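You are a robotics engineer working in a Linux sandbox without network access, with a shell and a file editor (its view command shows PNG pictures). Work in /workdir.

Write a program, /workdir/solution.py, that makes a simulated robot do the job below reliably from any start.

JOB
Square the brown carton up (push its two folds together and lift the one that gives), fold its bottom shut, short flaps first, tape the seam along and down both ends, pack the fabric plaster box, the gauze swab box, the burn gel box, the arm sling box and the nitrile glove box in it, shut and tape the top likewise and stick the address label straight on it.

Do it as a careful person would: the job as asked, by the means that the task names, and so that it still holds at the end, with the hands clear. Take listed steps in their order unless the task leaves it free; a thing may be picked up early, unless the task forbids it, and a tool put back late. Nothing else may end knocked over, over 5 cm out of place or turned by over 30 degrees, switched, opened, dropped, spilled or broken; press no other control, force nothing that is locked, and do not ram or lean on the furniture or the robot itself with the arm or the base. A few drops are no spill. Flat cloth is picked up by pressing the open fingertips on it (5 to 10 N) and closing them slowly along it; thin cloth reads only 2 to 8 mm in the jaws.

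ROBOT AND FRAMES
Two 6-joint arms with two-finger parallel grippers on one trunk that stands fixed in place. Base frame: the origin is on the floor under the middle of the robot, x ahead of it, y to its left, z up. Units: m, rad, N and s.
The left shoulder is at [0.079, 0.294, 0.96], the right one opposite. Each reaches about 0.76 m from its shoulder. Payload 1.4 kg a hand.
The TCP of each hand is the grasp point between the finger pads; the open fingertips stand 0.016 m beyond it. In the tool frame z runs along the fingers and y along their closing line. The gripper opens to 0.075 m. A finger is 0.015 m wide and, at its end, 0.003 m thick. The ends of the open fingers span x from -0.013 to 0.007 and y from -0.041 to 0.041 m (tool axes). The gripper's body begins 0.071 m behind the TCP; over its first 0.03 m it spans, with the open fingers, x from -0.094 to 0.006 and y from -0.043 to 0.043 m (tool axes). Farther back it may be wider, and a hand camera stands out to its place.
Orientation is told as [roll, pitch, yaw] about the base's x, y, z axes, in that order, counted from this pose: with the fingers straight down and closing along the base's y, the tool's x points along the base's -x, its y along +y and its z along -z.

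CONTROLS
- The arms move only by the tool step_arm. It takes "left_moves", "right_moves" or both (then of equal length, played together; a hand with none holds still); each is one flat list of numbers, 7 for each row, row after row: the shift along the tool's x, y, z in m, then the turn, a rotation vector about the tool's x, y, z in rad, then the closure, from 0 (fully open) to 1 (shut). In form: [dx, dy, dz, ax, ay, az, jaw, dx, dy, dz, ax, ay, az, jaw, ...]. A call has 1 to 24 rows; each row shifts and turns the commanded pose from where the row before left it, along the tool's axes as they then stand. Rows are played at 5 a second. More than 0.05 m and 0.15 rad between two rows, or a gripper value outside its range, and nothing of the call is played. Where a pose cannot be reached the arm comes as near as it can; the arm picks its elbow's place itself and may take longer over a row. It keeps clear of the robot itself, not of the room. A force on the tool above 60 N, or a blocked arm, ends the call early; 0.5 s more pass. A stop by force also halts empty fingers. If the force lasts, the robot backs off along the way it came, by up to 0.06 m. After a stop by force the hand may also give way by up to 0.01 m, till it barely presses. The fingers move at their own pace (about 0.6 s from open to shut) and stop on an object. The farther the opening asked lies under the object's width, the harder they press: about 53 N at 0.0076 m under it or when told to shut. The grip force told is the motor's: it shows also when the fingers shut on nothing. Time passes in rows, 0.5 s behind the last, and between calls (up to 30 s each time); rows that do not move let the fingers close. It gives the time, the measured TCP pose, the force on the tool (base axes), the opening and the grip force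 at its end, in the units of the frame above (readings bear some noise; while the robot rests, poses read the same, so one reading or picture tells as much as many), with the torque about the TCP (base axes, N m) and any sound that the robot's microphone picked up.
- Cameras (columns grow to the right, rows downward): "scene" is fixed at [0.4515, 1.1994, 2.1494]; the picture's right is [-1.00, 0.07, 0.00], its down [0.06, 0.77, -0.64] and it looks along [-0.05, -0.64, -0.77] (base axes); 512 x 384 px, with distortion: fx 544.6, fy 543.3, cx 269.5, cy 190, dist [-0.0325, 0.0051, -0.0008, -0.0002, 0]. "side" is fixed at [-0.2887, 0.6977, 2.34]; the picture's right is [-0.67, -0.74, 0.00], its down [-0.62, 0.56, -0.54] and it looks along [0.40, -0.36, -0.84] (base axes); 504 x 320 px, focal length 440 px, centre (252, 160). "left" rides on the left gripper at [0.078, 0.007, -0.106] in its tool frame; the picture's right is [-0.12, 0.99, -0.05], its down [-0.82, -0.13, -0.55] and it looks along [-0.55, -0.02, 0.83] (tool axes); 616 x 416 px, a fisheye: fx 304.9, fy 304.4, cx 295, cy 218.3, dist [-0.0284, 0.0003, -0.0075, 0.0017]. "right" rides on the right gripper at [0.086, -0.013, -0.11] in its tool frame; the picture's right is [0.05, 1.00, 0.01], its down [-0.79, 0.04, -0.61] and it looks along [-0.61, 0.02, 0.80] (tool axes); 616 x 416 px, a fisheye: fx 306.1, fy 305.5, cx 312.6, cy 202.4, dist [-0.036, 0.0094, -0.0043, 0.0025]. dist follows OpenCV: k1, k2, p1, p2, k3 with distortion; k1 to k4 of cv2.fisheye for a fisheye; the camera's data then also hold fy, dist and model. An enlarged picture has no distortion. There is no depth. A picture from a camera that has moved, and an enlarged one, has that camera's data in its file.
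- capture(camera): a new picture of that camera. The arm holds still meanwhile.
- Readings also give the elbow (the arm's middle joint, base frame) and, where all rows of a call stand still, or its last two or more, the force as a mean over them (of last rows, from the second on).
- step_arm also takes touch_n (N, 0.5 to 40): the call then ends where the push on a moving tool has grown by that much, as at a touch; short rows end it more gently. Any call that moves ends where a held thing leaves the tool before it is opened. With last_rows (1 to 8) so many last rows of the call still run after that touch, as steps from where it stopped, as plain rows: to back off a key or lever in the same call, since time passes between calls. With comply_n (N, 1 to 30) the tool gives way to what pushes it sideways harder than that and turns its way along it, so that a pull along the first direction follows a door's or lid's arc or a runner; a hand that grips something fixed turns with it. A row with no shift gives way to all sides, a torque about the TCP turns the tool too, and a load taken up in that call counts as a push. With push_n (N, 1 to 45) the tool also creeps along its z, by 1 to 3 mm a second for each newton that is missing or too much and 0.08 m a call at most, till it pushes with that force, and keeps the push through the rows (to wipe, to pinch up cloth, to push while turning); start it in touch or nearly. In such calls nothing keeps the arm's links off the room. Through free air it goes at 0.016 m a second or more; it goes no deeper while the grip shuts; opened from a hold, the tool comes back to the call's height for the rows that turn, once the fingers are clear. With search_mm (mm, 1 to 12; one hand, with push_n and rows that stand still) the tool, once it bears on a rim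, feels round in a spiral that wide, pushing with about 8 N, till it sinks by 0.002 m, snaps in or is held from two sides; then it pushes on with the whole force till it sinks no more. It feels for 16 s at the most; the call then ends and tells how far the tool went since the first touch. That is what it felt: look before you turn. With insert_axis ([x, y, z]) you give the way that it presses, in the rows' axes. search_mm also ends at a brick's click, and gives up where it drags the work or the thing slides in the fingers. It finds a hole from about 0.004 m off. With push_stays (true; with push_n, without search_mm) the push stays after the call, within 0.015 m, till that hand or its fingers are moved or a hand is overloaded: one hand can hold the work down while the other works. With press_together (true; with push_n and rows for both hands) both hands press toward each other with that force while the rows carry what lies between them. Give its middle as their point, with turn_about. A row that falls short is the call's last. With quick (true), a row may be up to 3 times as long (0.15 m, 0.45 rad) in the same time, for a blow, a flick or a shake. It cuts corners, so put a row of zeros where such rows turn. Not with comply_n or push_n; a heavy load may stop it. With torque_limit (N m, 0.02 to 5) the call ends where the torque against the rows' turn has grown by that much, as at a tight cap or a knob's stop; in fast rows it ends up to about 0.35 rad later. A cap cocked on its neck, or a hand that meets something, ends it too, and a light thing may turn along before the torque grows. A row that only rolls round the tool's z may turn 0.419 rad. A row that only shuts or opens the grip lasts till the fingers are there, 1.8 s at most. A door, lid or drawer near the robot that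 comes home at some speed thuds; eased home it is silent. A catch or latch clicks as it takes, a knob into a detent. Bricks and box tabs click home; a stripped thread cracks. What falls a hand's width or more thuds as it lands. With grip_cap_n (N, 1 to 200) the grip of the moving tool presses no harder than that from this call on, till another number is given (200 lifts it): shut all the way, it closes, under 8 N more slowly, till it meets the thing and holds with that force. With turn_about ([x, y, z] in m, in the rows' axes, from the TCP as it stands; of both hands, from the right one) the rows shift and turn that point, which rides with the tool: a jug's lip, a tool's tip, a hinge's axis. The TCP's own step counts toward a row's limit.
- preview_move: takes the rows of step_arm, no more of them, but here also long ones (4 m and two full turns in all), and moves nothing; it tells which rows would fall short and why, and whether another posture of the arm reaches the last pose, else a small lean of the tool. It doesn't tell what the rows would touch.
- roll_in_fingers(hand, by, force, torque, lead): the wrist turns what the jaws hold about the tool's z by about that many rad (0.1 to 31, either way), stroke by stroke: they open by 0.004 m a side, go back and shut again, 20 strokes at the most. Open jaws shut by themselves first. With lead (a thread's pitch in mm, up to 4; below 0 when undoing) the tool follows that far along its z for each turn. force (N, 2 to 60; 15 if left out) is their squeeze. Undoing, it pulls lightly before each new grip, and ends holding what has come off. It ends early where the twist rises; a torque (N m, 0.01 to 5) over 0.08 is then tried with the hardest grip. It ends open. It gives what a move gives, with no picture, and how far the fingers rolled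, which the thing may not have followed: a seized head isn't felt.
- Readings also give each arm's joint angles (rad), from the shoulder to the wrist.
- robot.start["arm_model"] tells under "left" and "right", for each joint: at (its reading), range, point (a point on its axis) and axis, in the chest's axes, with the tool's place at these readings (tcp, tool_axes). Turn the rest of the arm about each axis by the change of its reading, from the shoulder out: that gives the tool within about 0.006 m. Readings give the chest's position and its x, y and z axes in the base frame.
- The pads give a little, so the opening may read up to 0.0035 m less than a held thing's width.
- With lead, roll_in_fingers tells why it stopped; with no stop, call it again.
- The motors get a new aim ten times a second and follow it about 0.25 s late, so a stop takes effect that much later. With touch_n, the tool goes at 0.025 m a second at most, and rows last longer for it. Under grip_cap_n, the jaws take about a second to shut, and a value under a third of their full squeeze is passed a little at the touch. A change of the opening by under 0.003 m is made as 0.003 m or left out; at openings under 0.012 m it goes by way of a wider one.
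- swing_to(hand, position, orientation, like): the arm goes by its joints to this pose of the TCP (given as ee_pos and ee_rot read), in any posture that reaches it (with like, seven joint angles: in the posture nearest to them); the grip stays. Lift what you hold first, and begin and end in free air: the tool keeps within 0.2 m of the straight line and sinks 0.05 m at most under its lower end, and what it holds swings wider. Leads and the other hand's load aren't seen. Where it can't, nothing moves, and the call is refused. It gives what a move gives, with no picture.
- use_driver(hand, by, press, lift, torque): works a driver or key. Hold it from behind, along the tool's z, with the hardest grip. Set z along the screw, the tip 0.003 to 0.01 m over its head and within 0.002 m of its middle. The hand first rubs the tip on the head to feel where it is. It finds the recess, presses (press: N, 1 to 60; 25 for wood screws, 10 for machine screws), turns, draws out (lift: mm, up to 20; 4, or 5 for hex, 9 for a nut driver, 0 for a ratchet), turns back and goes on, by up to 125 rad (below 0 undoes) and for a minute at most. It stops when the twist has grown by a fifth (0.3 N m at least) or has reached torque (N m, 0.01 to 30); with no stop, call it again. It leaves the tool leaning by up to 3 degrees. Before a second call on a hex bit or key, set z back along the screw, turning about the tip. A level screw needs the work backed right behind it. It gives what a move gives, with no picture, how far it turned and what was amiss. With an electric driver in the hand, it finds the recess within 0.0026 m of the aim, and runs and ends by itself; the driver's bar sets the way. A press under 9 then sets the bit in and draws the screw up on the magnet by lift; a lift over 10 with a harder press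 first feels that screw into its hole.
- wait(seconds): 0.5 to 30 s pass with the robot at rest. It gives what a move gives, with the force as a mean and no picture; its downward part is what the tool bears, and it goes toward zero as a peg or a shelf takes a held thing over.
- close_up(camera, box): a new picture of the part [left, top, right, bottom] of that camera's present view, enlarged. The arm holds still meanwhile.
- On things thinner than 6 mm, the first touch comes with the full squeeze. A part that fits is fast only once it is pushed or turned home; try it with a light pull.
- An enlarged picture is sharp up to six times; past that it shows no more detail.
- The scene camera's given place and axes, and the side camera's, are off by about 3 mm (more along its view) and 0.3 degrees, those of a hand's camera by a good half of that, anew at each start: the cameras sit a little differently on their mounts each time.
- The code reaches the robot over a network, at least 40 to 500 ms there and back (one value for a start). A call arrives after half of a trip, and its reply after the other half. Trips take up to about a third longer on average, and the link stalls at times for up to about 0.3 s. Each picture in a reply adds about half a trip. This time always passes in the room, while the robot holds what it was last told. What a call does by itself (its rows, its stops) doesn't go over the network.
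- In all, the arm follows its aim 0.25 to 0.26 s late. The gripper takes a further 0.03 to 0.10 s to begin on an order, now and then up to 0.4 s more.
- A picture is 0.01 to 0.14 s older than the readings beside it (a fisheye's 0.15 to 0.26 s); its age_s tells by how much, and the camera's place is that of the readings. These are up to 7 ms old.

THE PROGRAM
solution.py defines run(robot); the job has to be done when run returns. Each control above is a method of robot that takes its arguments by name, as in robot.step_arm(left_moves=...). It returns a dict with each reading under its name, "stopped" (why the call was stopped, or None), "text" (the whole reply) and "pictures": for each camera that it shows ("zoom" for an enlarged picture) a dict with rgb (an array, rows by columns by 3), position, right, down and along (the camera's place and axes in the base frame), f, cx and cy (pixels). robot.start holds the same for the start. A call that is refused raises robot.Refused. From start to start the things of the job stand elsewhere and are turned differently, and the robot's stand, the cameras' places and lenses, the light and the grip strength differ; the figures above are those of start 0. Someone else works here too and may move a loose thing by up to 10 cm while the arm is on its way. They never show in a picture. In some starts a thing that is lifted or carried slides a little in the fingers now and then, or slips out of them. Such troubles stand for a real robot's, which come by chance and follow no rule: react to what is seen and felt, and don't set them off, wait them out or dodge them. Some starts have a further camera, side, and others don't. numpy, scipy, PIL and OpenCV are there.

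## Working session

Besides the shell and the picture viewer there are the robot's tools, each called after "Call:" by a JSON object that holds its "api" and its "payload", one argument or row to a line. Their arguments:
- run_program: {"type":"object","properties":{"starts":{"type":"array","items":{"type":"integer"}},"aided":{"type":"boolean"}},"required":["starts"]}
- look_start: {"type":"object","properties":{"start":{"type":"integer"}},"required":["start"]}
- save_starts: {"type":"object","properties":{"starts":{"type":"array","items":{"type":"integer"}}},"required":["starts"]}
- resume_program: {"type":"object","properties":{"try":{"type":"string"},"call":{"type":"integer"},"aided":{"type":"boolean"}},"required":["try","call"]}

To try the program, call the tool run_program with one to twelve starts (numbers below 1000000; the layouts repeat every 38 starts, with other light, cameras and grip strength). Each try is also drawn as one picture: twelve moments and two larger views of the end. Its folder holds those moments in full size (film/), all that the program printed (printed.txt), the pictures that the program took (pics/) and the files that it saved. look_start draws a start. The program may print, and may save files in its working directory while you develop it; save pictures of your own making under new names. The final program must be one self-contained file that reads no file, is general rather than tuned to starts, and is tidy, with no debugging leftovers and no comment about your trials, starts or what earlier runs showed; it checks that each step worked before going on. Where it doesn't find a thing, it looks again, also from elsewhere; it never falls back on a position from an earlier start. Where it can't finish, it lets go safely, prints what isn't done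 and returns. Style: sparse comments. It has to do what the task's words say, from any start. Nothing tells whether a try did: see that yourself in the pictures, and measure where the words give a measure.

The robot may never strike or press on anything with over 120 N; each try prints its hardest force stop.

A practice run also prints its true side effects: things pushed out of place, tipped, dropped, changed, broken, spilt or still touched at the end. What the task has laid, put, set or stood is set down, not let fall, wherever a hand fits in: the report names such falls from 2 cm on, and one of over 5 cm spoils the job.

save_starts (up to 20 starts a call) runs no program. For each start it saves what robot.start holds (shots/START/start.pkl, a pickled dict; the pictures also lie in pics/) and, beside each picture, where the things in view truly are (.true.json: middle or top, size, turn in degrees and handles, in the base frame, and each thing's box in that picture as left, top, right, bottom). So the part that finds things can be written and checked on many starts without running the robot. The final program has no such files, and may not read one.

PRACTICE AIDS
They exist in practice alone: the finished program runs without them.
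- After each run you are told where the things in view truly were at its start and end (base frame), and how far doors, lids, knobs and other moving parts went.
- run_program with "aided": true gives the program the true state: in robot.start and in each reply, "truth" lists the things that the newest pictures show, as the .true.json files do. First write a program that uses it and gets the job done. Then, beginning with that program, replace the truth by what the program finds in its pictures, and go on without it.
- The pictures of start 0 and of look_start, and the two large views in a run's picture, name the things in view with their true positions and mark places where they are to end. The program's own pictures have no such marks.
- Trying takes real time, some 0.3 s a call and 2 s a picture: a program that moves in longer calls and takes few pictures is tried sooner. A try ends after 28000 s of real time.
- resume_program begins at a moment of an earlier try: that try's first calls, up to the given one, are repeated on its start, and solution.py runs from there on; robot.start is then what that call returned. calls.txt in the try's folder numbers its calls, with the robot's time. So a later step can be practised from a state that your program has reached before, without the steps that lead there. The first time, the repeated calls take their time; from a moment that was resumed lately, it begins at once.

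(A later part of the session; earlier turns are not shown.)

```bash
cd /workdir && cat src/65_flaps.py src/70_tape.py src/75_pack.py
```

```text
# ---------------------------------------------------------------- flaps

SHANK, HEEL_DIP = vec(-0.008, 0, -0.004), rad(48)
FLAT = np.pi / 2


class Mouth:
    """The upper end of a standing carton as the robot faces it: its walls' names, its middle and its axes."""

    def __init__(self, carton):
        self.end = TOP if carton.T[2, 2] > 0 else BOTTOM
        self.right, self.left = sorted(("left", "right"), key=lambda name: carton.wall(name)[0][:3, 1] @ (-0.5, 1, 0))
        self.along = unit(carton.T[:3, 0] * (1, 1, 0)) * (1 if self.left == "right" else -1)
        self.out = np.cross(self.along, Z)
        self.near, self.far = sorted(("front", "back"), key=lambda name: carton.wall(name)[0][:3, 1] @ self.out)
        self.middle = np.mean([carton.flap(name, self.end)[0][:3, 3] for name in (self.near, self.far)], axis=0) + CARD / 2 * Z
        self.carton = carton

    def place(self, along=0.0, out=0.0, up=0.0):
        return self.middle + along * self.along + out * self.out + up * Z

    def folded(self, short, near, far):
        return self.carton.folded(self.end, left=short, right=short, **{self.near: near, self.far: far})

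    def flaps(self, *names):
        return [(name, self.end) for name in names or WALLS]


def dipped(direction, dip):
    return direction * np.cos(dip) - Z * np.sin(dip)


def on_flap(flap, axes, out):
    """Poses of shut fingers that bear on a flap's outer face or, reaching over it, on its edge."""
    T = touching(at(flap, (0, 0, out)), axes)
    balls = placed(inv(flap) @ T, tool_balls(0)[np.r_[:24, len(FINGER):len(FINGER) + 24]])
    beyond = np.maximum(balls[..., 2] - FLAP, 0)
    sunk = np.where(beyond < balls[..., 3], np.sqrt(np.abs(balls[..., 3] ** 2 - beyond ** 2)) - balls[..., 1], 0).max(axis=1)
    return shifted(T, (sunk[:, None] + CARD / 2) * flap[:3, 1])[sunk < 0.035]


def feasible(way, cost, what):
    if cost >= 100:
        raise Failed("there is no room to " + what)
    return way


def fold_short_flaps(rig, bench):
    """Both at once, so that the carton stays put, and far past flat, since they spring back."""
    mouth, room = Mouth(bench.carton), bench.room()
    folds, ways = rad(np.arange(-15, 136, 15)), {}
    for hand, name in zip(rig.hands, (mouth.left, mouth.right)):
        fence = Block(pose(mouth.place(-0.1 * hand.side, 0, 0.25), aim(Z, mouth.along)), (0.2, 0.6, 0.42))
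        flaps = mouth.carton.flap(name, mouth.end, folds)[0]
        stations = [(on_flap(flap, facing(-flap[:3, 1], 1.1 + max(1.2 - fold, 0)), np.interp(fold, (1.3, 2.1), (0.064, 0.044))),
                     [*room, *TRUNK, fence, *mouth.folded(fold, 0, 0).blocks(*mouth.flaps(), slack=0.006)])
                    for flap, fold in zip(flaps, folds)]
        way = feasible(*best_way(hand, stations, 0, room=0.012), "fold the short flaps")
        ways[hand] = [Aim(T, 0, -3.5 * (fold > 0) * flap[:3, 1]) for T, flap, fold in zip(way, flaps, folds)]
    for hand, way in ways.items():
        reach(rig, hand, way[0].T, room + mouth.carton.blocks(), 0)
    rig.lead({hand: way[1:] for hand, way in ways.items()}, 3)
    rig.call("wait", seconds=10)
    rig.move({hand: [goal.T for goal in way[:3:-1]] for hand, way in ways.items()}, 0.06)
    for hand in rig.hands:
        withdraw(rig, hand, room + mouth.folded(1.3, 0, 0).blocks())
    bench.find_carton(mouth.folded(1.35, 0, 0))


def edge_way(hand, mouth, name, folds, other, obstacles):
    """Aims that bear a long flap down with the fingers lying across its edge."""
    stations, inward = [], 1 if name == mouth.near else -1
    for fold in folds:
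        carton = mouth.folded(FLAT, fold, other) if inward > 0 else mouth.folded(FLAT, max(fold, other), fold)
        edge = at(carton.flap(name, mouth.end)[0], FLAP * Z)
        T = touching(edge + 0.05 * Z, facing(dipped(mouth.out, max(fold - 0.7, 0)), 0.36), SHANK)
        for _ in range(8):
            T = shifted(T, -clearance(placed(T, tool_balls(0)), [carton.panels()[name, mouth.end]])[:, None] * Z)
        stations.append((T, obstacles + TRUNK + carton.blocks(*mouth.flaps(name, mouth.near), slack=0.01)))
    way = feasible(*best_way(hand, stations, 0, room=0.01), "fold a long flap")
    leans = np.maximum(0.38 - folds / 3, 0) * (inward > 0)
    forces = np.minimum(0.35, folds - folds[0]) / (FLAP * np.sin(folds + leans))
    return [Aim(T, 0, force * dipped(mouth.out, FLAT - lean), SHANK) for T, lean, force in zip(way, leans, forces)]


def fold_long_flaps(rig, bench, target):
    """The right hand keeps the short flaps down, with its tips and its heel, till the far flap has passed over them."""
    left, right = rig.hands
    mouth, room = Mouth(bench.carton), bench.room()

    def over_short_flaps(up):
        return touching(mouth.place(0.06, -0.024, up), aim(dipped(mouth.along, HEEL_DIP), Z), (-0.006, 0, 0.016))

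    folds = rad(vec(0, 15, 30, 45, 55, 63, 70))
    flaps = mouth.carton.flap(mouth.far, mouth.end, folds)[0]
    holds = inv(flaps[0]) @ pinches(at(flaps[0], 0.058 * Z) + 0.095 * mouth.along, mouth.out, 0.06)
    costs = np.array([unease(left, flap @ holds, [*room, *TRUNK, right.obstacle(over_short_flaps(0.07 * (fold > 0.8)), 0),
                                                  *mouth.folded(1.8, 0, fold).blocks(*mouth.flaps(mouth.far))], CARD)
                      for flap, fold in zip(flaps, folds)])
    k = np.argmin(costs[:5].sum(axis=0) + np.minimum(costs[5:], 8).sum(axis=0))
    way = feasible(flaps @ holds[k], costs[:5, k].max(), "take hold of the far flap")[costs[:, k] < 100]
    far = 0.58 * folds[len(way) - 1]
    reach(rig, left, way[0], room + mouth.carton.blocks(), 0.05)
    rig.grip(left, 0)
    reach(rig, right, over_short_flaps(0.035), room + mouth.carton.blocks(), 0, way=Z)
    rig.go(right, Aim(over_short_flaps(-0.011), 0, -1.5 * Z), speed=0.04)
    rig.go(left, *[Aim(T, 0, -3 * Z) for T in way[1:4]], speed=0.05, spin=0.3)
    begun = mouth.folded(FLAT, 0, 0.8).blocks()
    withdraw(rig, right, room + begun, way=Z)

    mouth = Mouth(bench.find_carton(mouth.folded(FLAT, 0, 0.8)))
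    aims = edge_way(right, mouth, mouth.near, rad(np.arange(0, 91, 10)), 0.8, room + [left.obstacle()])
    reach(rig, right, shifted(aims[0].T, 0.012 * Z), room + begun, way=Z)
    rig.go(left, *[Aim(T, 0, -5 * Z) for T in way[4:]], speed=0.05, spin=0.3, rest=18)
    rig.go(left, Aim(way[3], 0, -3 * Z), speed=0.05)
    rig.lead({right: aims + aims[-1:],
              left: [Aim(way[3], 0, -3 * Z - goal.push * (0.6, 0.6, 0)) for goal in aims + aims[-1:]]}, 3)
    rig.go(left, way[3])
    rig.call("wait", seconds=4)
    rig.go(right, *[goal.T for goal in aims[:3:-1]], shifted(aims[4].T, 0.03 * Z), speed=0.05)
    folded = mouth.folded(FLAT, 0.9, far)
    travel(rig, right, parked(rig, right), room + folded.blocks())
    drag = target @ inv(bench.find_carton(folded).T)
    rig.go(left, *(between(bench.carton.T, target, np.linspace(0.2, 1, 5)) @ inv(bench.carton.T) @ left.T), speed=0.06, spin=0.3)
    rig.settle(left, 0.003)
    rig.grip(left, 0.025)
    folded = replace(folded, T=drag @ bench.carton.T)
    withdraw(rig, left, room + folded.blocks())
    bench.find_carton(folded)


# ---------------------------------------------------------------- taping

TAB = 0.053
ASIDE = vec(1.2, 0.6, 1.2, 1.1, 0, 0)
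FIRST_SLANT, LAST_SLANT, CUT_SLANT = rad(-6), rad(54), rad(30)
GUN_BALLS = np.vstack([string((-0.14, -0.017, 0), (-0.04, -0.017, 0), 0.017, 5), string((0.1, -0.04, 0), (0.125, -0.045, 0), 0.033, 2),
                       [(*(ROLL + 0.026 * turn(Z, k * np.pi / 4) @ X), 0.033) for k in range(8)]])


def gun_hold(tilt, flip=1):
    """The tool's pose on the gun's handle, with the hand's camera to the nose unless flipped."""
    return pose((-0.05, -0.017, -0.004), aim(-Z + np.tan(tilt) * X, flip * X))


def take_gun(rig, bench, hold):
    right = rig.right
    reach(rig, right, bench.gun @ hold, bench.room() + bench.carton.blocks(), 0.06)
    rig.grip(right, 0)
    right.load = (0.48, inv(hold)[:3, 3])
    rig.go(right, shifted(bench.gun @ hold, 0.06 * Z), speed=0.05, rest=2)
    right.load = (right.weigh(right.load[1]), right.load[1])
    right.held = placed(inv(hold), GUN_BALLS)


def lay_gun(rig, bench, hold, T):
    right, room = rig.right, bench.room("red tape gun") + bench.carton.blocks()
    travel(rig, right, shifted(T @ hold, 0.04 * Z), room, speed=0.15)
    rig.go(right, T @ hold, speed=0.04)
    right.load, right.held = (0.0, np.zeros(3)), np.zeros((0, 4))
    rig.go(right, T @ hold, rest=2)
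    rig.grip(right, 0.06)
    bench.gun = T
    withdraw(rig, right, room + gun_blocks(T))


class Strip:
    """A run of the tape gun over a carton's seam: up the right end, along the top and down the left end."""

    def __init__(self, rig, mouth, hold):
        self.rig, self.hand, self.mouth, self.hold = rig, rig.right, mouth, hold
        self.roller = at(inv(hold), ROLLER)
        self.normals = (-mouth.along, Z, mouth.along)
        self.off, self.extra = np.zeros(3), np.zeros(3)

    def aim(self, along, up, slant, push=0.0):
        axes = aim(-self.mouth.out, dipped(-self.mouth.along, FLAT - slant))
        T = pose(self.mouth.place(along, 0, up) + self.off, axes) @ pose(-ROLLER) @ self.hold
        return Aim(T, 0, self.extra + push, self.roller)

    def on(self, face, place, force=0.0, lift=0.0):
        """The roller on one of the three faces, so far along the tape from the middle of the top."""
        lift += ROLLER_RADIUS
        along, up = ((-HALF - lift, place + HALF), (place, lift), (HALF + lift, HALF - place))[face]
        return self.aim(along, up, np.interp(place, (-0.07, 0.09), (FIRST_SLANT, LAST_SLANT)), -force * self.normals[face])

    def hover(self, *aims):
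        self.extra = np.zeros(3)
        self.rig.go(self.hand, *[replace(goal, push=self.extra) for goal in (self.hand.goal, *aims)], speed=0.04, spin=0.3)
        self.rig.settle(self.hand, 0.002, self.roller)

    def press(self, face, place, force):
        """Roll to a place; tells whether tape came off the roll."""
        normal = self.normals[face]
        if self.rig.go(self.hand, self.on(face, place, force), speed=0.03, spin=0.3):
            raise Failed("the tape gun was blocked")
        lacking = self.hand.lacking()
        self.extra = self.extra + 0.5 * (lacking - normal * (lacking @ normal))
        self.extra *= 2.5 / max(norm(self.extra), 2.5)
        self.off = self.off - 0.7 * normal * (self.hand.miss @ normal)
        return self.rig.hears("rip")

    def roll(self, face, start, end, force):
        """Lay tape along a face; where it stops coming off the roll, go back and press harder."""
        place, laid, tries = start, start - 0.005, 0
        while tries < 4:
            if self.press(face, place, force + 1.2 * tries):
                laid = place
            if place - laid > (0.016 if place == end else 0.028):
                tries += 1
                place = max(laid, start - 0.003 * tries)
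            elif place == end:
                return True
            else:
                place = min(end, place + (0.006 if end - place < 0.04 else 0.009))
        return False


def hold_long_flaps(rig, bench):
    """Bring both long flaps down between the left hand's fingertips, and keep them there."""
    mouth, left = Mouth(bench.carton), rig.left
    aims = []
    for share in (*np.linspace(0, 1, 7), 1):
        near, far = (at(mouth.carton.flap(*flap, share * FLAT + (1 - share) * mouth.carton.folds[flap])[0], (0, CARD / 2, 0.053))
                     for flap in mouth.flaps(mouth.near, mouth.far))
        axes = turn(mouth.along, np.arcsin(unit(near - far)[2])) @ aim(dipped(-mouth.along, 1.05), mouth.along)
        aims.append(Aim(touching((near + far) / 2 + 0.04 * mouth.along, axes), min(OPEN_WIDTH, norm(far - near)), -(1.5 + 14.5 * share) * Z))
    reach(rig, left, shifted(aims[0].T, 0.026 * Z), bench.room("red tape gun") + mouth.carton.blocks(), OPEN_WIDTH, way=Z)
    rig.lead({left: aims}, 4, True)


def brace(rig, bench, strip):
    """Press the carton on the table with the left hand, out of the way of the gun."""
    mouth, left = strip.mouth, rig.left
    gun = [rig.right.obstacle(goal.T) for goal in (rig.right.goal, strip.on(2, HALF - 0.016, lift=0.005), strip.on(2, HALF + TAB),
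                                                   strip.aim(HALF + 0.016, -TAB, CUT_SLANT))]
    room = bench.room("red tape gun")
    spots = np.array(list(product((0, 0.03, 0.06), (0.02, 0.04, 0.06))))
    axes = facing(-Z, 1.2)
    T = np.vstack([touching(mouth.place(*spot, 0.002), axes) for spot in spots])
    cost = unease(left, T, room + TRUNK + gun + mouth.carton.blocks(*mouth.flaps()), 0, 0.025) + np.repeat(12 * norm(spots), len(axes)) + T[:, 2, 2]
    T = feasible(T[cost.argmin()], cost.min(), "hold the carton")
    reach(rig, left, shifted(T, 0.008 * Z), room + mouth.carton.blocks(), 0, way=Z)
    rig.lead({left: [Aim(T, 0, -force * Z) for force in (6, 12, 18)]}, 4, True)


def let_go_of_top(rig, bench, way):
    obstacles = bench.room("red tape gun") + bench.carton.blocks()
    rig.go(rig.left, rig.left.goal.T)
    withdraw(rig, rig.left, obstacles + [rig.right.obstacle()], way=way)
    travel(rig, rig.left, rig.left.tool(ASIDE), obstacles)


def tape_seam(rig, bench, hold):
    strip = Strip(rig, Mouth(bench.carton), hold)
    travel(rig, rig.right, strip.on(0, -HALF - TAB, lift=0.04).T, bench.room("red tape gun") + bench.carton.blocks(), speed=0.15)
    hold_long_flaps(rig, bench)
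    mouth = strip.mouth = Mouth(bench.find_carton(strip.mouth.folded(FLAT, FLAT, FLAT)))
    strip.hover(strip.on(0, -HALF - TAB, lift=0.004))
    strip.roll(0, -HALF - TAB, -HALF - 0.008, 5)
    strip.hover(strip.aim(-HALF - 0.014, 0.008, FIRST_SLANT), strip.aim(-HALF - 0.006, 0.017, FIRST_SLANT),
                strip.on(1, 0.012 - HALF, lift=0.004))
    strip.roll(1, 0.012 - HALF, -0.04, 6)
    let_go_of_top(rig, bench, Z + mouth.along)
    strip.roll(1, -0.04, HALF - 0.011, 7)
    brace(rig, bench, strip)
    strip.hover(strip.on(1, HALF - 0.011, lift=0.004), strip.aim(HALF + 0.008, 0.016, LAST_SLANT),
                strip.aim(HALF + 0.017, 0.006, LAST_SLANT), strip.on(2, HALF + 0.01, lift=0.004))
    strip.roll(2, HALF + 0.01, HALF + TAB, 5)
    for slant in np.linspace(LAST_SLANT, CUT_SLANT, 5)[1:]:
        rig.go(rig.right, strip.aim(HALF + ROLLER_RADIUS, -TAB, slant, -5 * mouth.along), speed=0.03, spin=0.3)
        if rig.hears("snap"):
            break
    strip.hover(strip.aim(HALF + 0.035, -0.04, rad(45)))
    let_go_of_top(rig, bench, Z + mouth.out)


# ---------------------------------------------------------------- the boxes

BOX_GRIP, FLOOR = 9.0, -0.0965
HALF_TURNS = pose(axes=turn(Z, vec(0, np.pi)))
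QUARTERS = list(product((-1, 1), repeat=2))


def box_holds(box):
    """Tool poses that hold a box across its width, in the box's frame."""
    return np.array([pose((along * box.size[0], 0, box.size[2] / 2 - 0.003), turn(Y, tilt) @ DOWN)
                     for along, tilt in product((0, 0.14, 0.28, -0.22), np.arange(-8, 4) * 0.15)])


def box_balls(box):
    radius = box.size[2] / 2
    x, y, _ = np.maximum(box.size / 2 - 0.8 * radius, 0)
    return np.vstack([string((-x, side, 0), (x, side, 0), radius, 3) for side in (-y, y)])


def hold_costs(hand, box, places, obstacles, gap):
    """For each hold: the box's handiest pose among the places, either way round, and its cost."""
    places, holds = (np.reshape(places, (-1, 1, 4, 4)) @ HALF_TURNS).reshape(-1, 4, 4), box_holds(box)
    cost = unease(hand, places[:, None] @ holds, obstacles + TRUNK, gap)
    cost += 20 * (1 - places[:, 2, 2, None]) + 25 * np.abs(holds[:, 0, 3]) + holds[:, 0, 2] ** 2
    return places[cost.argmin(axis=0)], cost.min(axis=0)


def taking(hand, box, obstacles):
    return hold_costs(hand, box, box.T, eased(obstacles[:1], 0.01) + obstacles[1:], OPEN_WIDTH)


def laying(hand, box, mouth, slot, packed):
    """The same for one quarter of the carton's floor or, for (0, 0), across the middle on top of the packed boxes."""
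    along, out = slot
    up = FLOOR + box.size[2] / 2 + (0 if along else max(other.size[2] for other in packed))
    place = mouth.place(along * (box.size[0] / 2 + 0.009), out * 0.032, up)
    if along:
        places = [pose(place + 0.024 * lean * Z, turn(Z, yaw) @ turn(mouth.along, -out * lean) @ aim(Z, mouth.along))
                  for lean, yaw in product((0.15, 0.3), (0, -0.15, 0.15))]
    else:
        places = [pose(place + off * mouth.out, aim(Z, mouth.out)) for off in (0, -0.022, 0.022)]
    walls = [block for key, block in mouth.carton.panels().items() if key[1] != BOTTOM]
    return hold_costs(hand, box, places, eased(walls, 0.004) + eased(packed, 0.015), box.size[1] + 0.006)


def free_spots(obstacles, radius, step=0.025):
    """Places on the table top, which is the first obstacle, with so much room around them."""
    top = obstacles[0]
    height = top.corners[:, 2].max()
    spots = np.array(list(product(np.arange(0.2, 0.7, step), np.arange(-0.75, 0.75, step), [height])))
    spots = spots[np.all(np.abs(at(inv(top.T), spots))[:, :2] < vec(*top.size[:2]) / 2 - radius, axis=1)]
    return spots[np.min([block.distance(spots + 0.02 * Z) for block in obstacles[1:]], axis=0) > radius]


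def restage(rig, box, wanted, obstacles, taken=()):
    """How to lay a box on a free spot from which it can be taken with one of the wanted hands and holds."""
    spots = free_spots([*obstacles, *taken], box.size[0] / 2 + 0.018) + box.size[2] / 2 * Z
    places = pose(spots[:, None], turn(Z, np.arange(24) * np.pi / 12)).reshape(-1, 4, 4)
    holds, best = box_holds(box), (np.inf,)
    around = eased(obstacles[:1], 0.02) + obstacles[1:] + TRUNK
    for hand, (other, hold) in product(rig.hands, wanted):
        starts, costs = taking(hand, box, obstacles)
        usable = [k for k in np.argsort(costs)[:10] if costs[k] < 100]
        if usable and len(places):
            ends = places[:, None] @ HALF_TURNS
            ahead = 3 * norm(places[:, :3, 3] - box.T[:3, 3]) + unease(other, places @ hold, [], None)
            near = np.flatnonzero(ahead < np.quantile(ahead, 0.2))
            near = near[np.argsort(ahead[near] + unease(hand, ends[near, :, None] @ holds[usable], [], None).min(axis=(1, 2)))[:240:4]]
            cost = unease(hand, ends[near, :, None] @ holds[usable], around, OPEN_WIDTH, 0.025) + costs[usable]
            cost += (ahead[near] + unease(other, places[near] @ hold, [*around, *taken], OPEN_WIDTH, 0.025))[:, None, None]
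            n, side, k = np.unravel_index(cost.argmin(), cost.shape)
            if cost.min() < best[0]:
                best = (cost.min(), hand, holds[usable[k]], starts[usable[k]], ends[near[n], side])
    return best[1:], best[0]


def shift_box(rig, bench, name, hand, hold, start, end):
    box = bench.boxes[name]
    around = bench.room(name) + bench.carton.blocks()
    make_way(rig, rig.other(hand), around + [box])
    reach(rig, hand, start @ hold, around + [box], OPEN_WIDTH)
    print(name, rig.grip(hand, 0, BOX_GRIP), box.size)
    hand.held = placed(inv(hold), box_balls(box))
    withdraw(rig, hand, around, way=Z)
    reach(rig, hand, end @ hold, around, way=Z)
    rig.grip(hand, min(hand.gap + 0.009, OPEN_WIDTH))
    hand.held = np.zeros((0, 4))
    bench.boxes[name] = replace(box, T=end)
    withdraw(rig, hand, around + [bench.boxes[name]], way=Z)


def pack(rig, bench):
    loose, packed, slots = list(bench.boxes), [], QUARTERS
    while loose:
        mouth, plans = Mouth(bench.find_carton()), []
        for name, hand in product(loose, rig.hands):
            box = bench.boxes[name]
            starts, first = taking(hand, box, bench.room(name) + mouth.carton.blocks())
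            for slot in slots or [(0, 0)]:
                ends, second = laying(hand, box, mouth, slot, [bench.boxes[other] for other in packed])
                k = np.argmin(np.minimum(first, 12) + second)
                cost = min(first[k], 12) + second[k] + 20 * (first.min() > 100) + 100 * box.size[1]
                plans.append((cost, name, slot, first[k] < 12, hand, box_holds(box)[k], starts[k], ends[k]))
        cost, name, slot, direct, *how = min(plans, key=lambda plan: plan[0])
        print(name, slot, how[0].name, direct, round(cost, 1))
        feasible(how, cost, "pack the " + name)
        if direct:
            shift_box(rig, bench, name, *how)
            loose.remove(name)
            packed.append(name)
            slots = [other for other in slots if other != slot]
        else:
            how = restage(rig, bench.boxes[name], [how[:2]], bench.room(name) + mouth.carton.blocks())
            shift_box(rig, bench, name, *feasible(*how, "turn the " + name))
```

```bash
cd /workdir && cat dev/lib.py; cat dev/layouts.py; cat dev/dry; ls dev
```

```text
import glob, os, pickle, time, sys, json
for _f in sorted(glob.glob('/workdir/src/[0-9]*.py')): exec(compile(open(_f).read(),_f,'exec'))
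np.set_printoptions(precision=3,suppress=True,linewidth=200)
A=np.array
_Rig=Rig
class Rig(_Rig):
    def __init__(s,robot):
        s.n=0; s.T={}; s.fresh=[]; s.t=0; s.take(robot.start); super().__init__(robot)
    def take(s,r):
        s.t=r.get('t',s.t)
        if r.get('truth'):
            s.fresh=[t['name'] for t in r['truth']]
            s.T.update({t['name'].replace('brown carton ',''):t for t in r['truth']})
        for k in r:
            if 'heard' in k and r[k]!='rip': print('  SOUND',s.n,k,r[k])
    def look(s,name,points=None): return super().look(name,points) if s.robot else s.camera(name)
    def call(s,name,**k):
        if s.robot is None:
            s.n+=1
            for h in s.hands:
                if name=='swing_to' and k['hand']==h.name: h.order=pose(k['position']+h.shift,Rotation.from_euler('xyz',k['orientation']).as_matrix()@DOWN)
                if h.name+'_moves' in k: h.gap=(1-k[h.name+'_moves'][-1])*OPEN_WIDTH
            s.heard='rip snap'; return {'stopped':None}
        try: r=super().call(name,**k)
        except s.robot.Refused as e: print('  refused',name,e); raise
        s.n+=1; s.take(r)
        if 't' in r: s.last={a:b for a,b in r.items() if a not in('pictures','truth')}
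        if r['stopped']: print('  stopped',s.n,r['stopped'])
        if TR and name=='step_arm' and s.n>=TR['after']:
            n=s.n; txt=TR['fn']() if TR['fn'] else ''
            for cam in TR['cams']:
                c=s.camera(cam); p=TR['p']() if callable(TR['p']) else TR['p']
                v=s.look(cam,A(p)+TR['r']*A([[1,.7,0],[-1,-.7,0],[1,-.7,0],[-1,.7,0]])@c.T[:3,:3].T) if cam in s.fixed else s.look(cam)
                im=cv2.resize((255*(v.rgb[...,::-1]/255.)**.7).astype(np.uint8),(TR['w'],TR['w']*3//4),interpolation=cv2.INTER_AREA); cv2.putText(im,str(n),(2,12),0,.45,(0,255,255),1); TR['ims'].append(im)
            if txt: print(n,txt)
            globals()['MOST_ROWS']=TR['rows']
            if len(TR['ims'])>=TR['most']: untrace(); raise Failed('trace done')
        return r
    def move(s,ways,*a_,**k):
        for h,w in ways.items():
            q,m=h.joints(A([a.T if isinstance(a,Aim) else a for a in w]))
            if m.min()<0: print('  ! limit',h.name,m.argmin(),len(m),q[m.argmin()].round(2),m.min().round(2))
        r=super().move(ways,*a_,**k); s.ideal(); return r
    def swing(s,h,T): r=super().swing(h,T); s.ideal(); return r
    def ideal(s):
        for h in s.hands*(s.robot is None):
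            q=h.joints(h.goal.T)[0]; h.q=h.joints(h.order)[0]-h.heading*h.stiction+(h.weight(q)-h.torques(q,h.goal.point,h.goal.push))/STIFFNESS; h.told=h.tool(h.q)
    def snap(s,p,r=0.2,cam='scene',tag=None):
        c=s.camera(cam); v=s.look(cam,A(p)+r*A([[1,.7,0],[-1,-.7,0],[1,-.7,0],[-1,.7,0]])@c.T[:3,:3].T)
        if v and s.robot: cv2.imwrite(f's_{s.n:03d}_{tag or cam}.png',v.rgb[...,::-1])
        return v
    def ang(s):
        return ' '.join(''.join(w[0] for w in n.split()[:2])+'=%d'%t['now'] for n,t in sorted(s.T.items()) if 'now' in t and t['name'] in s.fresh)
    def save(s,tag,*more):
        if s.robot is None: return
        rb=s.robot; s.robot=None; pickle.dump((s,*more),open(f'ck_{tag}.pkl','wb')); s.robot=rb; print('CK',tag,os.path.basename(os.getcwd()),'call',s.n)
def load(robot,run,tag):
    o=pickle.load(open(glob.glob(f'/workdir/runs/{run}*/ck_{tag}.pkl')[0],'rb')); o[0].robot=robot; o[0].heard=''
    if robot: o[0].take(robot.start)
    for h in o[0].hands: h.__dict__.setdefault('held',np.zeros((0,4))); hasattr(h,'park') or setattr(h,'park',parked(o[0],h))
    return o if len(o)>1 else o[0]
def tpose(t): return pose(t['centre'],turn(Z,rad(t['yaw'])))
def wire(im,v,T,size,col=(0,255,255),sc=1):
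    c=A(list(product((-.5,.5),repeat=3)))
    for i in range(8):
        for j in range(i):
            if np.abs(c[i]-c[j]).sum()==1:
                uv=v.pixels(at(T,np.linspace(c[i],c[j],6)*size)); cv2.polylines(im,[(((uv+.5)*sc-.5)*8).astype(np.int32)],False,col,1,cv2.LINE_AA,3)
def grid(ims,cols,out='/workdir/view/a.png',sc=1):
    h=max(i.shape[0] for i in ims); w=max(i.shape[1] for i in ims); M=np.zeros((-(-len(ims)//cols)*h,cols*w,3),np.uint8)
    for k,i in enumerate(ims): M[(k//cols)*h:(k//cols)*h+i.shape[0],(k%cols)*w:(k%cols)*w+i.shape[1]]=i
    cv2.imwrite(out,M if sc==1 else cv2.resize(M,None,fx=sc,fy=sc,interpolation=cv2.INTER_AREA))
def ortho(v,T,x0,x1,y0,y1,res=0.0005,step=0.02):
    xs=np.arange(x0,x1,res); ys=np.arange(y1,y0,-res); P=np.stack([*np.meshgrid(xs,ys),np.zeros((len(ys),len(xs)))],-1)
    uv=v.pixels(at(T,P)).astype(np.float32); im=cv2.remap(v.rgb[...,::-1],uv[...,0],uv[...,1],cv2.INTER_LINEAR)
    im=(255*(im/255.)**0.6).astype(np.uint8)
    if step:
        for x in np.arange(np.ceil(x0/step),x1/step)*step:
            cv2.putText(im,'%d'%round(x*1000),(int((x-x0)/res)-10,10),0,0.35,(0,255,255),1)
            for y in np.arange(np.ceil(y0/step),y1/step)*step: cv2.circle(im,(round((x-x0)/res),round((y1-y)/res)),1,(0,255,255),-1)
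        for y in np.arange(np.ceil(y0/step),y1/step)*step: cv2.putText(im,'%d'%round(y*1000),(0,int((y1-y)/res)+4),0,0.35,(0,255,255),1)
    return im
BOXN=['fabric plaster box','gauze swab box','burn gel box','arm sling box','nitrile glove box']
def true_carton(b,look=True):
    P={}
    if look and b.robot is None: return b.lastc
    if look:
        p=getattr(b,'lastc',None); p=A(b.T['brown carton']['centre']) if p is None else p.T[:3,3]
        for cam in b.fixed:
            b.fresh=[]; b.look(cam,p+0.25*A([[1,.7,0],[-1,-.7,0],[1,-.7,0],[-1,.7,0]])@b.fixed[cam].T[:3,:3].T); P.update({n:t for n,t in b.T.items() if t['name'] in b.fresh})
        for cam in (*b.fixed,'left','right'):
            if sum(n.endswith('flap') for n in P)<3: b.fresh=[]; b.look(cam); P.update({n:t for n,t in b.T.items() if t['name'] in b.fresh})
        if sum(n.endswith('flap') for n in P)<2: print('  no truth'); return b.lastc
    else: P={n:t for n,t in b.T.items() if t['name'] in b.fresh}
    sh=[t['now'] if n[0]!='b' else 180-t['now'] for n,t in P.items() if n.endswith('wall')]
    c=Carton(np.eye(4),rad(sh[0]) if sh else np.pi/2); a=[];w=[]
    for n,t in b.T.items():
        if n.endswith('flap'): c.folds[n.split()[0],TOP if 'top' in n else BOTTOM]=rad(t['now'])
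    for n,t in P.items():
        if n=='brown carton': a.append(c.wall('front')[0][:3,3]); w.append(t['centre'])
        elif n.endswith('wall'): a.append(c.wall(n.split()[0])[0][:3,3]); w.append(t['centre'])
        elif n.endswith('flap'):
            F=c.flap(n.split()[0],TOP if 'top' in n else BOTTOM)[0]; a+=[F[:3,3],at(F,(0,0,FLAP/2))]; w+=[t['pivot'],t['centre']]
    a,w=A(a),A(w); Rm,e=Rotation.align_vectors(w-w.mean(0),a-a.mean(0)); Rm=Rm.as_matrix()
    c.T=pose(w.mean(0)-Rm@a.mean(0),Rm)
    if e/np.sqrt(len(a))>0.002: print('  true_carton resid',e/np.sqrt(len(a)),len(a))
    b.lastc=c
    return c
def true_room(b,zt,skip=()):
    out=[Block(pose((0.75,0,zt-0.05)),(1.0,2,0.1))]
    if 'red tape gun' in b.T and 'red tape gun' not in skip: out+=gun_blocks(tpose(b.T['red tape gun']))
    if 'address label' in b.T and 'label feeder' not in b.T: out.append(Block(tpose(b.T['address label'])@pose((0,.035,-.0375)),vec(.12,.118,.075)))
    for n in BOXN+['label feeder']:
        if n in b.T and n not in skip: out.append(Block(tpose(b.T[n]),A(b.T[n]['size'])))
    if 'carton leaflet' in b.T:
        t=b.T['carton leaflet']; out.append(Block(tpose(t),A(t['size'])*(1,.5,1)))
    return out
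def folds(c): return 'sh=%d '%np.degrees(c.shear)+' '.join('%s%s=%d'%(n[0],'bt'[e>0],np.degrees(a)) for (n,e),a in sorted(c.folds.items(),key=lambda k:k[0][::-1]) if abs(a)>0.04)
def draw_balls(v,balls,gam=0.55):
    im=(255*(v.rgb[...,::-1]/255.)**gam).astype(np.uint8); m=np.zeros(im.shape[:2],np.uint8)
    for p in balls:
        d=(p[:3]-v.T[:3,3])@v.T[:3,2]
        if d>0.03: cv2.circle(m,tuple((v.pixels(p[:3])*8).astype(int)),int(8*v.f[0]*p[3]/d),1,-1,8,3)
    cv2.drawContours(im,cv2.findContours(m,cv2.RETR_EXTERNAL,1)[0],-1,(0,255,255),1); return im
TR={}
def trace(p,r=0.3,cams=('scene',),fn=None,rows=24,w=320,after=0,most=99):
    TR.update(p=p,r=r,cams=cams,fn=fn,w=w,after=after,rows=rows,most=most); TR.setdefault('ims',[]); globals()['MOST_ROWS']=24 if after else rows
def untrace(cols=5):
    if TR.get('ims'): grid(TR['ims'],cols); grid(TR['ims'],cols,'trace.png')
    TR.clear(); globals()['MOST_ROWS']=24
def mm(v): return (np.asarray(v)*1000).round().astype(int)
def cstate(b):
    c=true_carton(b); return '%s c%s x%s z%s L%s R%s'%(folds(c),mm(c.T[:3,3]),c.T[:3,0].round(2),c.T[:3,2].round(2),b.left.felt().round(1),b.right.felt().round(1))
class TrueBench:
    def __init__(s,b,start):
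        s.rig=b; s.start=start
        for f in glob.glob(f'/workdir/shots/{start%38}/pics/*.true.json'):
            j=json.load(open(f))
            for t in (j if isinstance(j,list) else j.get('things',j)): b.T.setdefault(t['name'].replace('brown carton ',''),t)
        b.fresh=[t['name'] for t in b.T.values()]; s.carton=true_carton(b,False); s.table=np.median([b.T[n]['foot_top_z'][0] for n in BOXN if n in b.T])
    def room(s,*skip): return true_room(s.rig,s.table,skip)
    def find_carton(s,expected=None,**k):
        if s.rig.robot is None: s.rig.lastc=expected or s.carton
        s.carton=true_carton(s.rig); return s.carton
def here(): return int(os.getcwd().split('start')[-1])
def why(h,way,obs,gap=None):
    out=[]
    for k,T in enumerate(way):
        o=obs[k] if isinstance(obs[0],list) else obs
        q,m=h.joints(T); B=h.balls(q,gap); d=[(x.distance(B[:,:3])-B[:,3]) for x in o]; i=int(np.argmin([x.min() for x in d]))
        out.append('z%s J%d:%.2f o%d/b%d:%d'%(T[:3,2].round(1),np.minimum(q-LOW,HIGH-q).argmin()+1,m,i,d[i].argmin(),d[i].min()*1000))
    print(h.name,' | '.join(out))
def look_from(b,h,eye,p,obs):
    cams=pose(eye,aim(p-eye,Z)@turn(Z,np.arange(24)*np.pi/12)); T=cams@inv(h.mount)
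    cost=unease(h,T,obs+TRUNK+[b.other(h).obstacle()],None)
    if cost.min()<100: travel(b,h,T[cost.argmin()],obs); return True
    print('  cannot look from',eye)
def small(v,w=400): return cv2.resize((255*(v.rgb[...,::-1]/255.)**.6).astype(np.uint8),(w,int(w*.72)),interpolation=cv2.INTER_AREA)
def standing(x,y,yaw,end,zt,flip=1): return resting(Carton(np.eye(4),folds={(n,BOTTOM):FLAT*(end>0) for n in WALLS}),pose((x,y,0),aim(end*Z,turn(Z,rad(yaw))@Y*flip)),zt)
def _room(s,*skip): return true_room(s.rig,s.table,(*skip,'red tape gun'))+([] if 'red tape gun' in skip else gun_blocks(s.gun if hasattr(s,'gun') else tpose(s.rig.T['red tape gun'])))
TrueBench.room=_room

def _room(s,*skip):
    if not hasattr(s,'boxes'): s.boxes={n:Block(tpose(s.rig.T[n]),A(s.rig.T[n]['size'])) for n in BOXN if n in s.rig.T}
    return true_room(s.rig,s.table,(*skip,*BOXN,'red tape gun'))+([] if 'red tape gun' in skip else gun_blocks(s.gun if hasattr(s,'gun') else tpose(s.rig.T['red tape gun'])))+[x for n,x in s.boxes.items() if n not in skip]
TrueBench.room=_room
from lib import *
def start_truth(st):
    d={}
    for f in glob.glob(f'/workdir/shots/{st}/pics/*.true.json'):
        j=json.load(open(f))
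        for t in (j if isinstance(j,list) else j.get('things',j)): d[t['name'].replace('brown carton ','')]=t
    return d
class Fake: pass
def layout(st):
    b=Fake(); b.T=start_truth(st); b.fresh=[t['name'] for t in b.T.values()]
    try: c=true_carton(b,False)
    except Exception as e: c=None
    return b.T,c
if __name__=='__main__':
    ims=[]
    for st in range(38):
        T,c=layout(st); im=np.full((150,270,3),255,np.uint8)
        P=lambda p:(A([(0.65-A(p)[...,1])*200,(0.85-A(p)[...,0])*200]).T).astype(np.int32)
        def box(T4,size,col): cv2.fillPoly(im,[P(at(T4,A([[-.5,-.5,0],[.5,-.5,0],[.5,.5,0],[-.5,.5,0]])*size))],col)
        if c:
            for bl in c.blocks(): cv2.fillPoly(im,[cv2.convexHull(P(bl.corners))],(120,160,200))
        for n,col in zip(BOXN+['label feeder','address label','carton leaflet'],[(0,128,255),(150,150,150),(0,0,255),(160,160,0),(200,0,150),(0,0,0),(200,255,200),(230,230,230)]):
            if n in T: box(tpose(T[n]),A(T[n]['size']),col)
        if 'red tape gun' in T:
            G=tpose(T['red tape gun']); box(G@pose((-.09,-.017,0)),A([.127,.023,0]),(0,0,150)); cv2.circle(im,tuple(P(at(G,(.029,.008,0)))),11,(0,0,150),-1); box(G@pose((.11,-.035,0)),A([.08,.05,0]),(0,0,150))
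        for y in(.3,-.3): cv2.circle(im,tuple(P([.06,y])),96,(0,200,0),1)
        cv2.putText(im,str(st),(2,12),0,.45,(0,0,0),1); im[-1]=0; im[:,-1]=0; ims.append(im)
    grid(ims,5)
#!/bin/sh
cd /workdir/view && python3 -c "import sys; sys.path.insert(0,'/workdir'); import solution; solution.run(None)"
__pycache__
an.py
an2.py
ba.py
dry
kin.py
layouts.py
lib.py
mot.py
t.py
t_cal.py
t_cal2.py
t_map.py
t_survey.py
up.py
x_fold.py
x_gun.py
x_tape.py
x_tape1.py
```

```bash
cd /workdir; ls runs/077_start30 runs/077_start30/film; ls runs/077_start30/pics | tail -20
```

```text
runs/077_start30:
calls.txt
ck_gun.pkl
ck_short.pkl
ck_taped.pkl
film
film.png
pics
printed.txt
s_638_scene.png
s_683_scene.png
s_722_scene.png
s_736_scene.png
s_762_scene.png
s_785_scene.png
s_794_scene.png
solution.py

runs/077_start30/film:
00_548s.png
01_577s.png
02_608s.png
03_680s.png
04_716s.png
05_757s.png
06_797s.png
07_842s.png
08_886s.png
09_982s.png
10_1034s.png
11_1065s.png
804_zoom.json
804_zoom.png
829_zoom.json
829_zoom.png
830_zoom.json
830_zoom.png
831_zoom.json
831_zoom.png
852_zoom.json
852_zoom.png
853_zoom.json
853_zoom.png
854_zoom.json
854_zoom.png
862_zoom.json
862_zoom.png
863_zoom.json
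863_zoom.png
864_zoom.json
864_zoom.png
```

View /workdir/view/a.png

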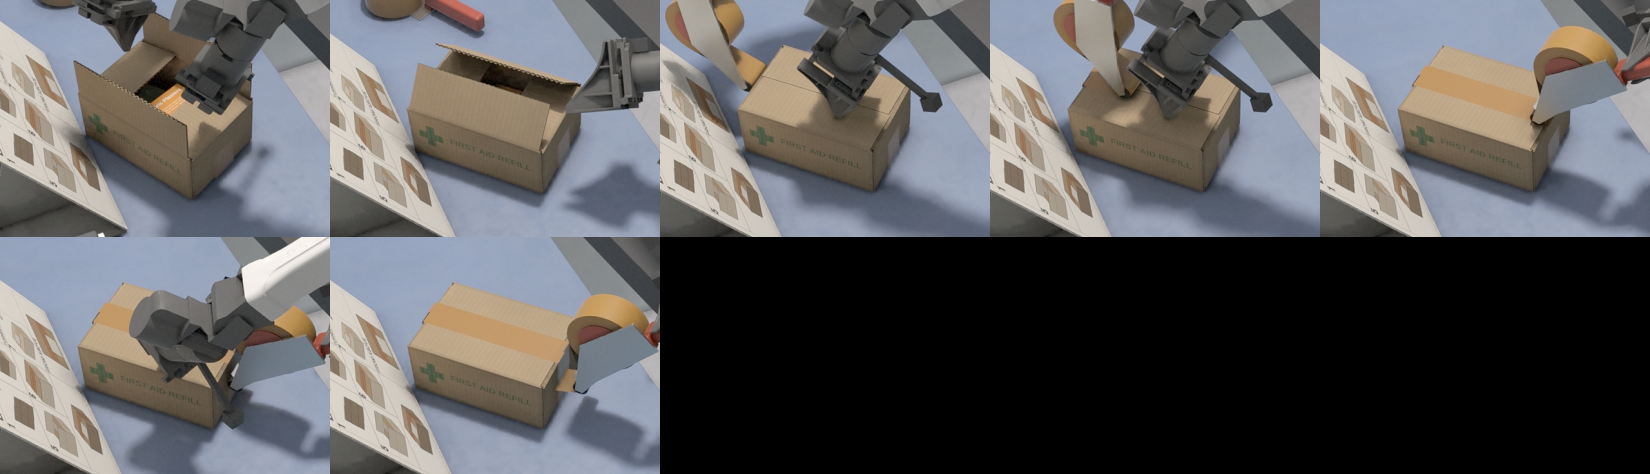

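```bash
cd /workdir && tail -30 runs/077_start30/printed.txt | cut -c1-250; sed -n '/^ *78[0-9]/p' runs/077_start30/calls.txt | cut -c1-200; python3 - <<'E'
import cv2
im=cv2.imread('/workdir/runs/077_start30/film.png'); print(im.shape)
E
```

```text
short sh=88 bb=90 fb=90 lb=89 rb=89 lt=81 rt=81 c[442 -41 796] x[ 0.37 -0.93  0.  ] z[-0.  0.  1.] L[-0.2 -0.1 -0.5] R[ 0.1 -0.   0.8]
CK short 077_start30 call 638
long sh=88 bb=90 fb=90 lb=89 rb=89 bt=46 ft=34 lt=87 rt=87 c[432 -68 796] x[ 0.58 -0.81 -0.  ] z[-0. -0.  1.] L[-0.5  0.4  0.1] R[-0.4  0.3  1.7]
  ! limit right 4 5 [-0.1   0.43  2.32  0.3   0.17 -2.09] -0.03
  ! limit right 0 1 [-0.1   0.43  2.32  0.3   0.17 -2.09] -0.03
  ! limit right 0 1 [-0.1   0.43  2.32  0.3   0.17 -2.09] -0.03
  ! limit right 0 1 [-0.1   0.43  2.32  0.3   0.17 -2.09] -0.03
  ! limit right 0 1 [-0.1   0.43  2.32  0.3   0.17 -2.09] -0.03
  ! limit right 0 1 [-0.1   0.24  2.25  0.55  0.17 -2.09] -0.03
CK gun 077_start30 call 694
roll 0 True 719
 sh=88 bb=90 fb=90 lb=89 rb=89 bt=90 ft=89 lt=90 rt=90 c[430 -69 796] x[ 0.59 -0.81  0.  ] z[0. 0. 1.] L[ 2.1  1.9 16.9] R[ 6.3 -3.4  1. ]
roll 1 True 733
 sh=88 bb=90 fb=90 lb=89 rb=89 bt=90 ft=90 lt=90 rt=90 c[430 -69 796] x[ 0.59 -0.81  0.  ] z[0. 0. 1.] L[ 2.1  1.9 16.9] R[-3.2 -2.5  5.7]
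roll 1 True 759
 sh=88 bb=90 fb=90 lb=89 rb=89 bt=90 ft=90 lt=90 rt=90 c[430 -69 796] x[ 0.59 -0.81  0.  ] z[0. 0. 1.] L[ 0.   0.2 -0.6] R[-1.  -2.6  4.4]
roll 2 True 782
 sh=88 bb=90 fb=90 lb=89 rb=89 bt=90 ft=90 lt=90 rt=90 c[430 -68 796] x[ 0.59 -0.81 -0.  ] z[ 0. -0.  1.] L[ 0.6 -1.2 17.5] R[-3.4  6.1  1.8]
  SOUND 786 heard snap, rip
taped sh=88 bb=90 fb=90 lb=89 rb=89 bt=90 ft=90 lt=89 rt=89 c[430 -69 796] x[ 0.59 -0.81 -0.  ] z[-0. -0.  1.] L[ 0.   0.1 -2.9] R[-0.7 -0.3 -0.1]
  ! limit right 26 27 [-0.1   0.3   2.28  0.47  0.17 -2.09] -0.03
  SOUND 795 heard snap
  ! limit right 0 1 [-0.1   0.43  2.32  0.3   0.17 -2.09] -0.03
  ! limit right 0 1 [-0.1   0.43  2.32  0.3   0.17 -2.09] -0.03
  ! limit right 0 1 [-0.1   0.43  2.32  0.3   0.17 -2.09] -0.03
CK taped 077_start30 call 800
780 1030.8 s step_arm
781 1031.8 s step_arm
782 1032.6 s step_arm
783 1032.7 s close_up
784 1032.8 s close_up
785 1032.9 s close_up
786 1034.4 s step_arm
787 1036.5 s step_arm
788 1037.5 s step_arm
789 1040.5 s step_arm
(1000, 1280, 3)
```

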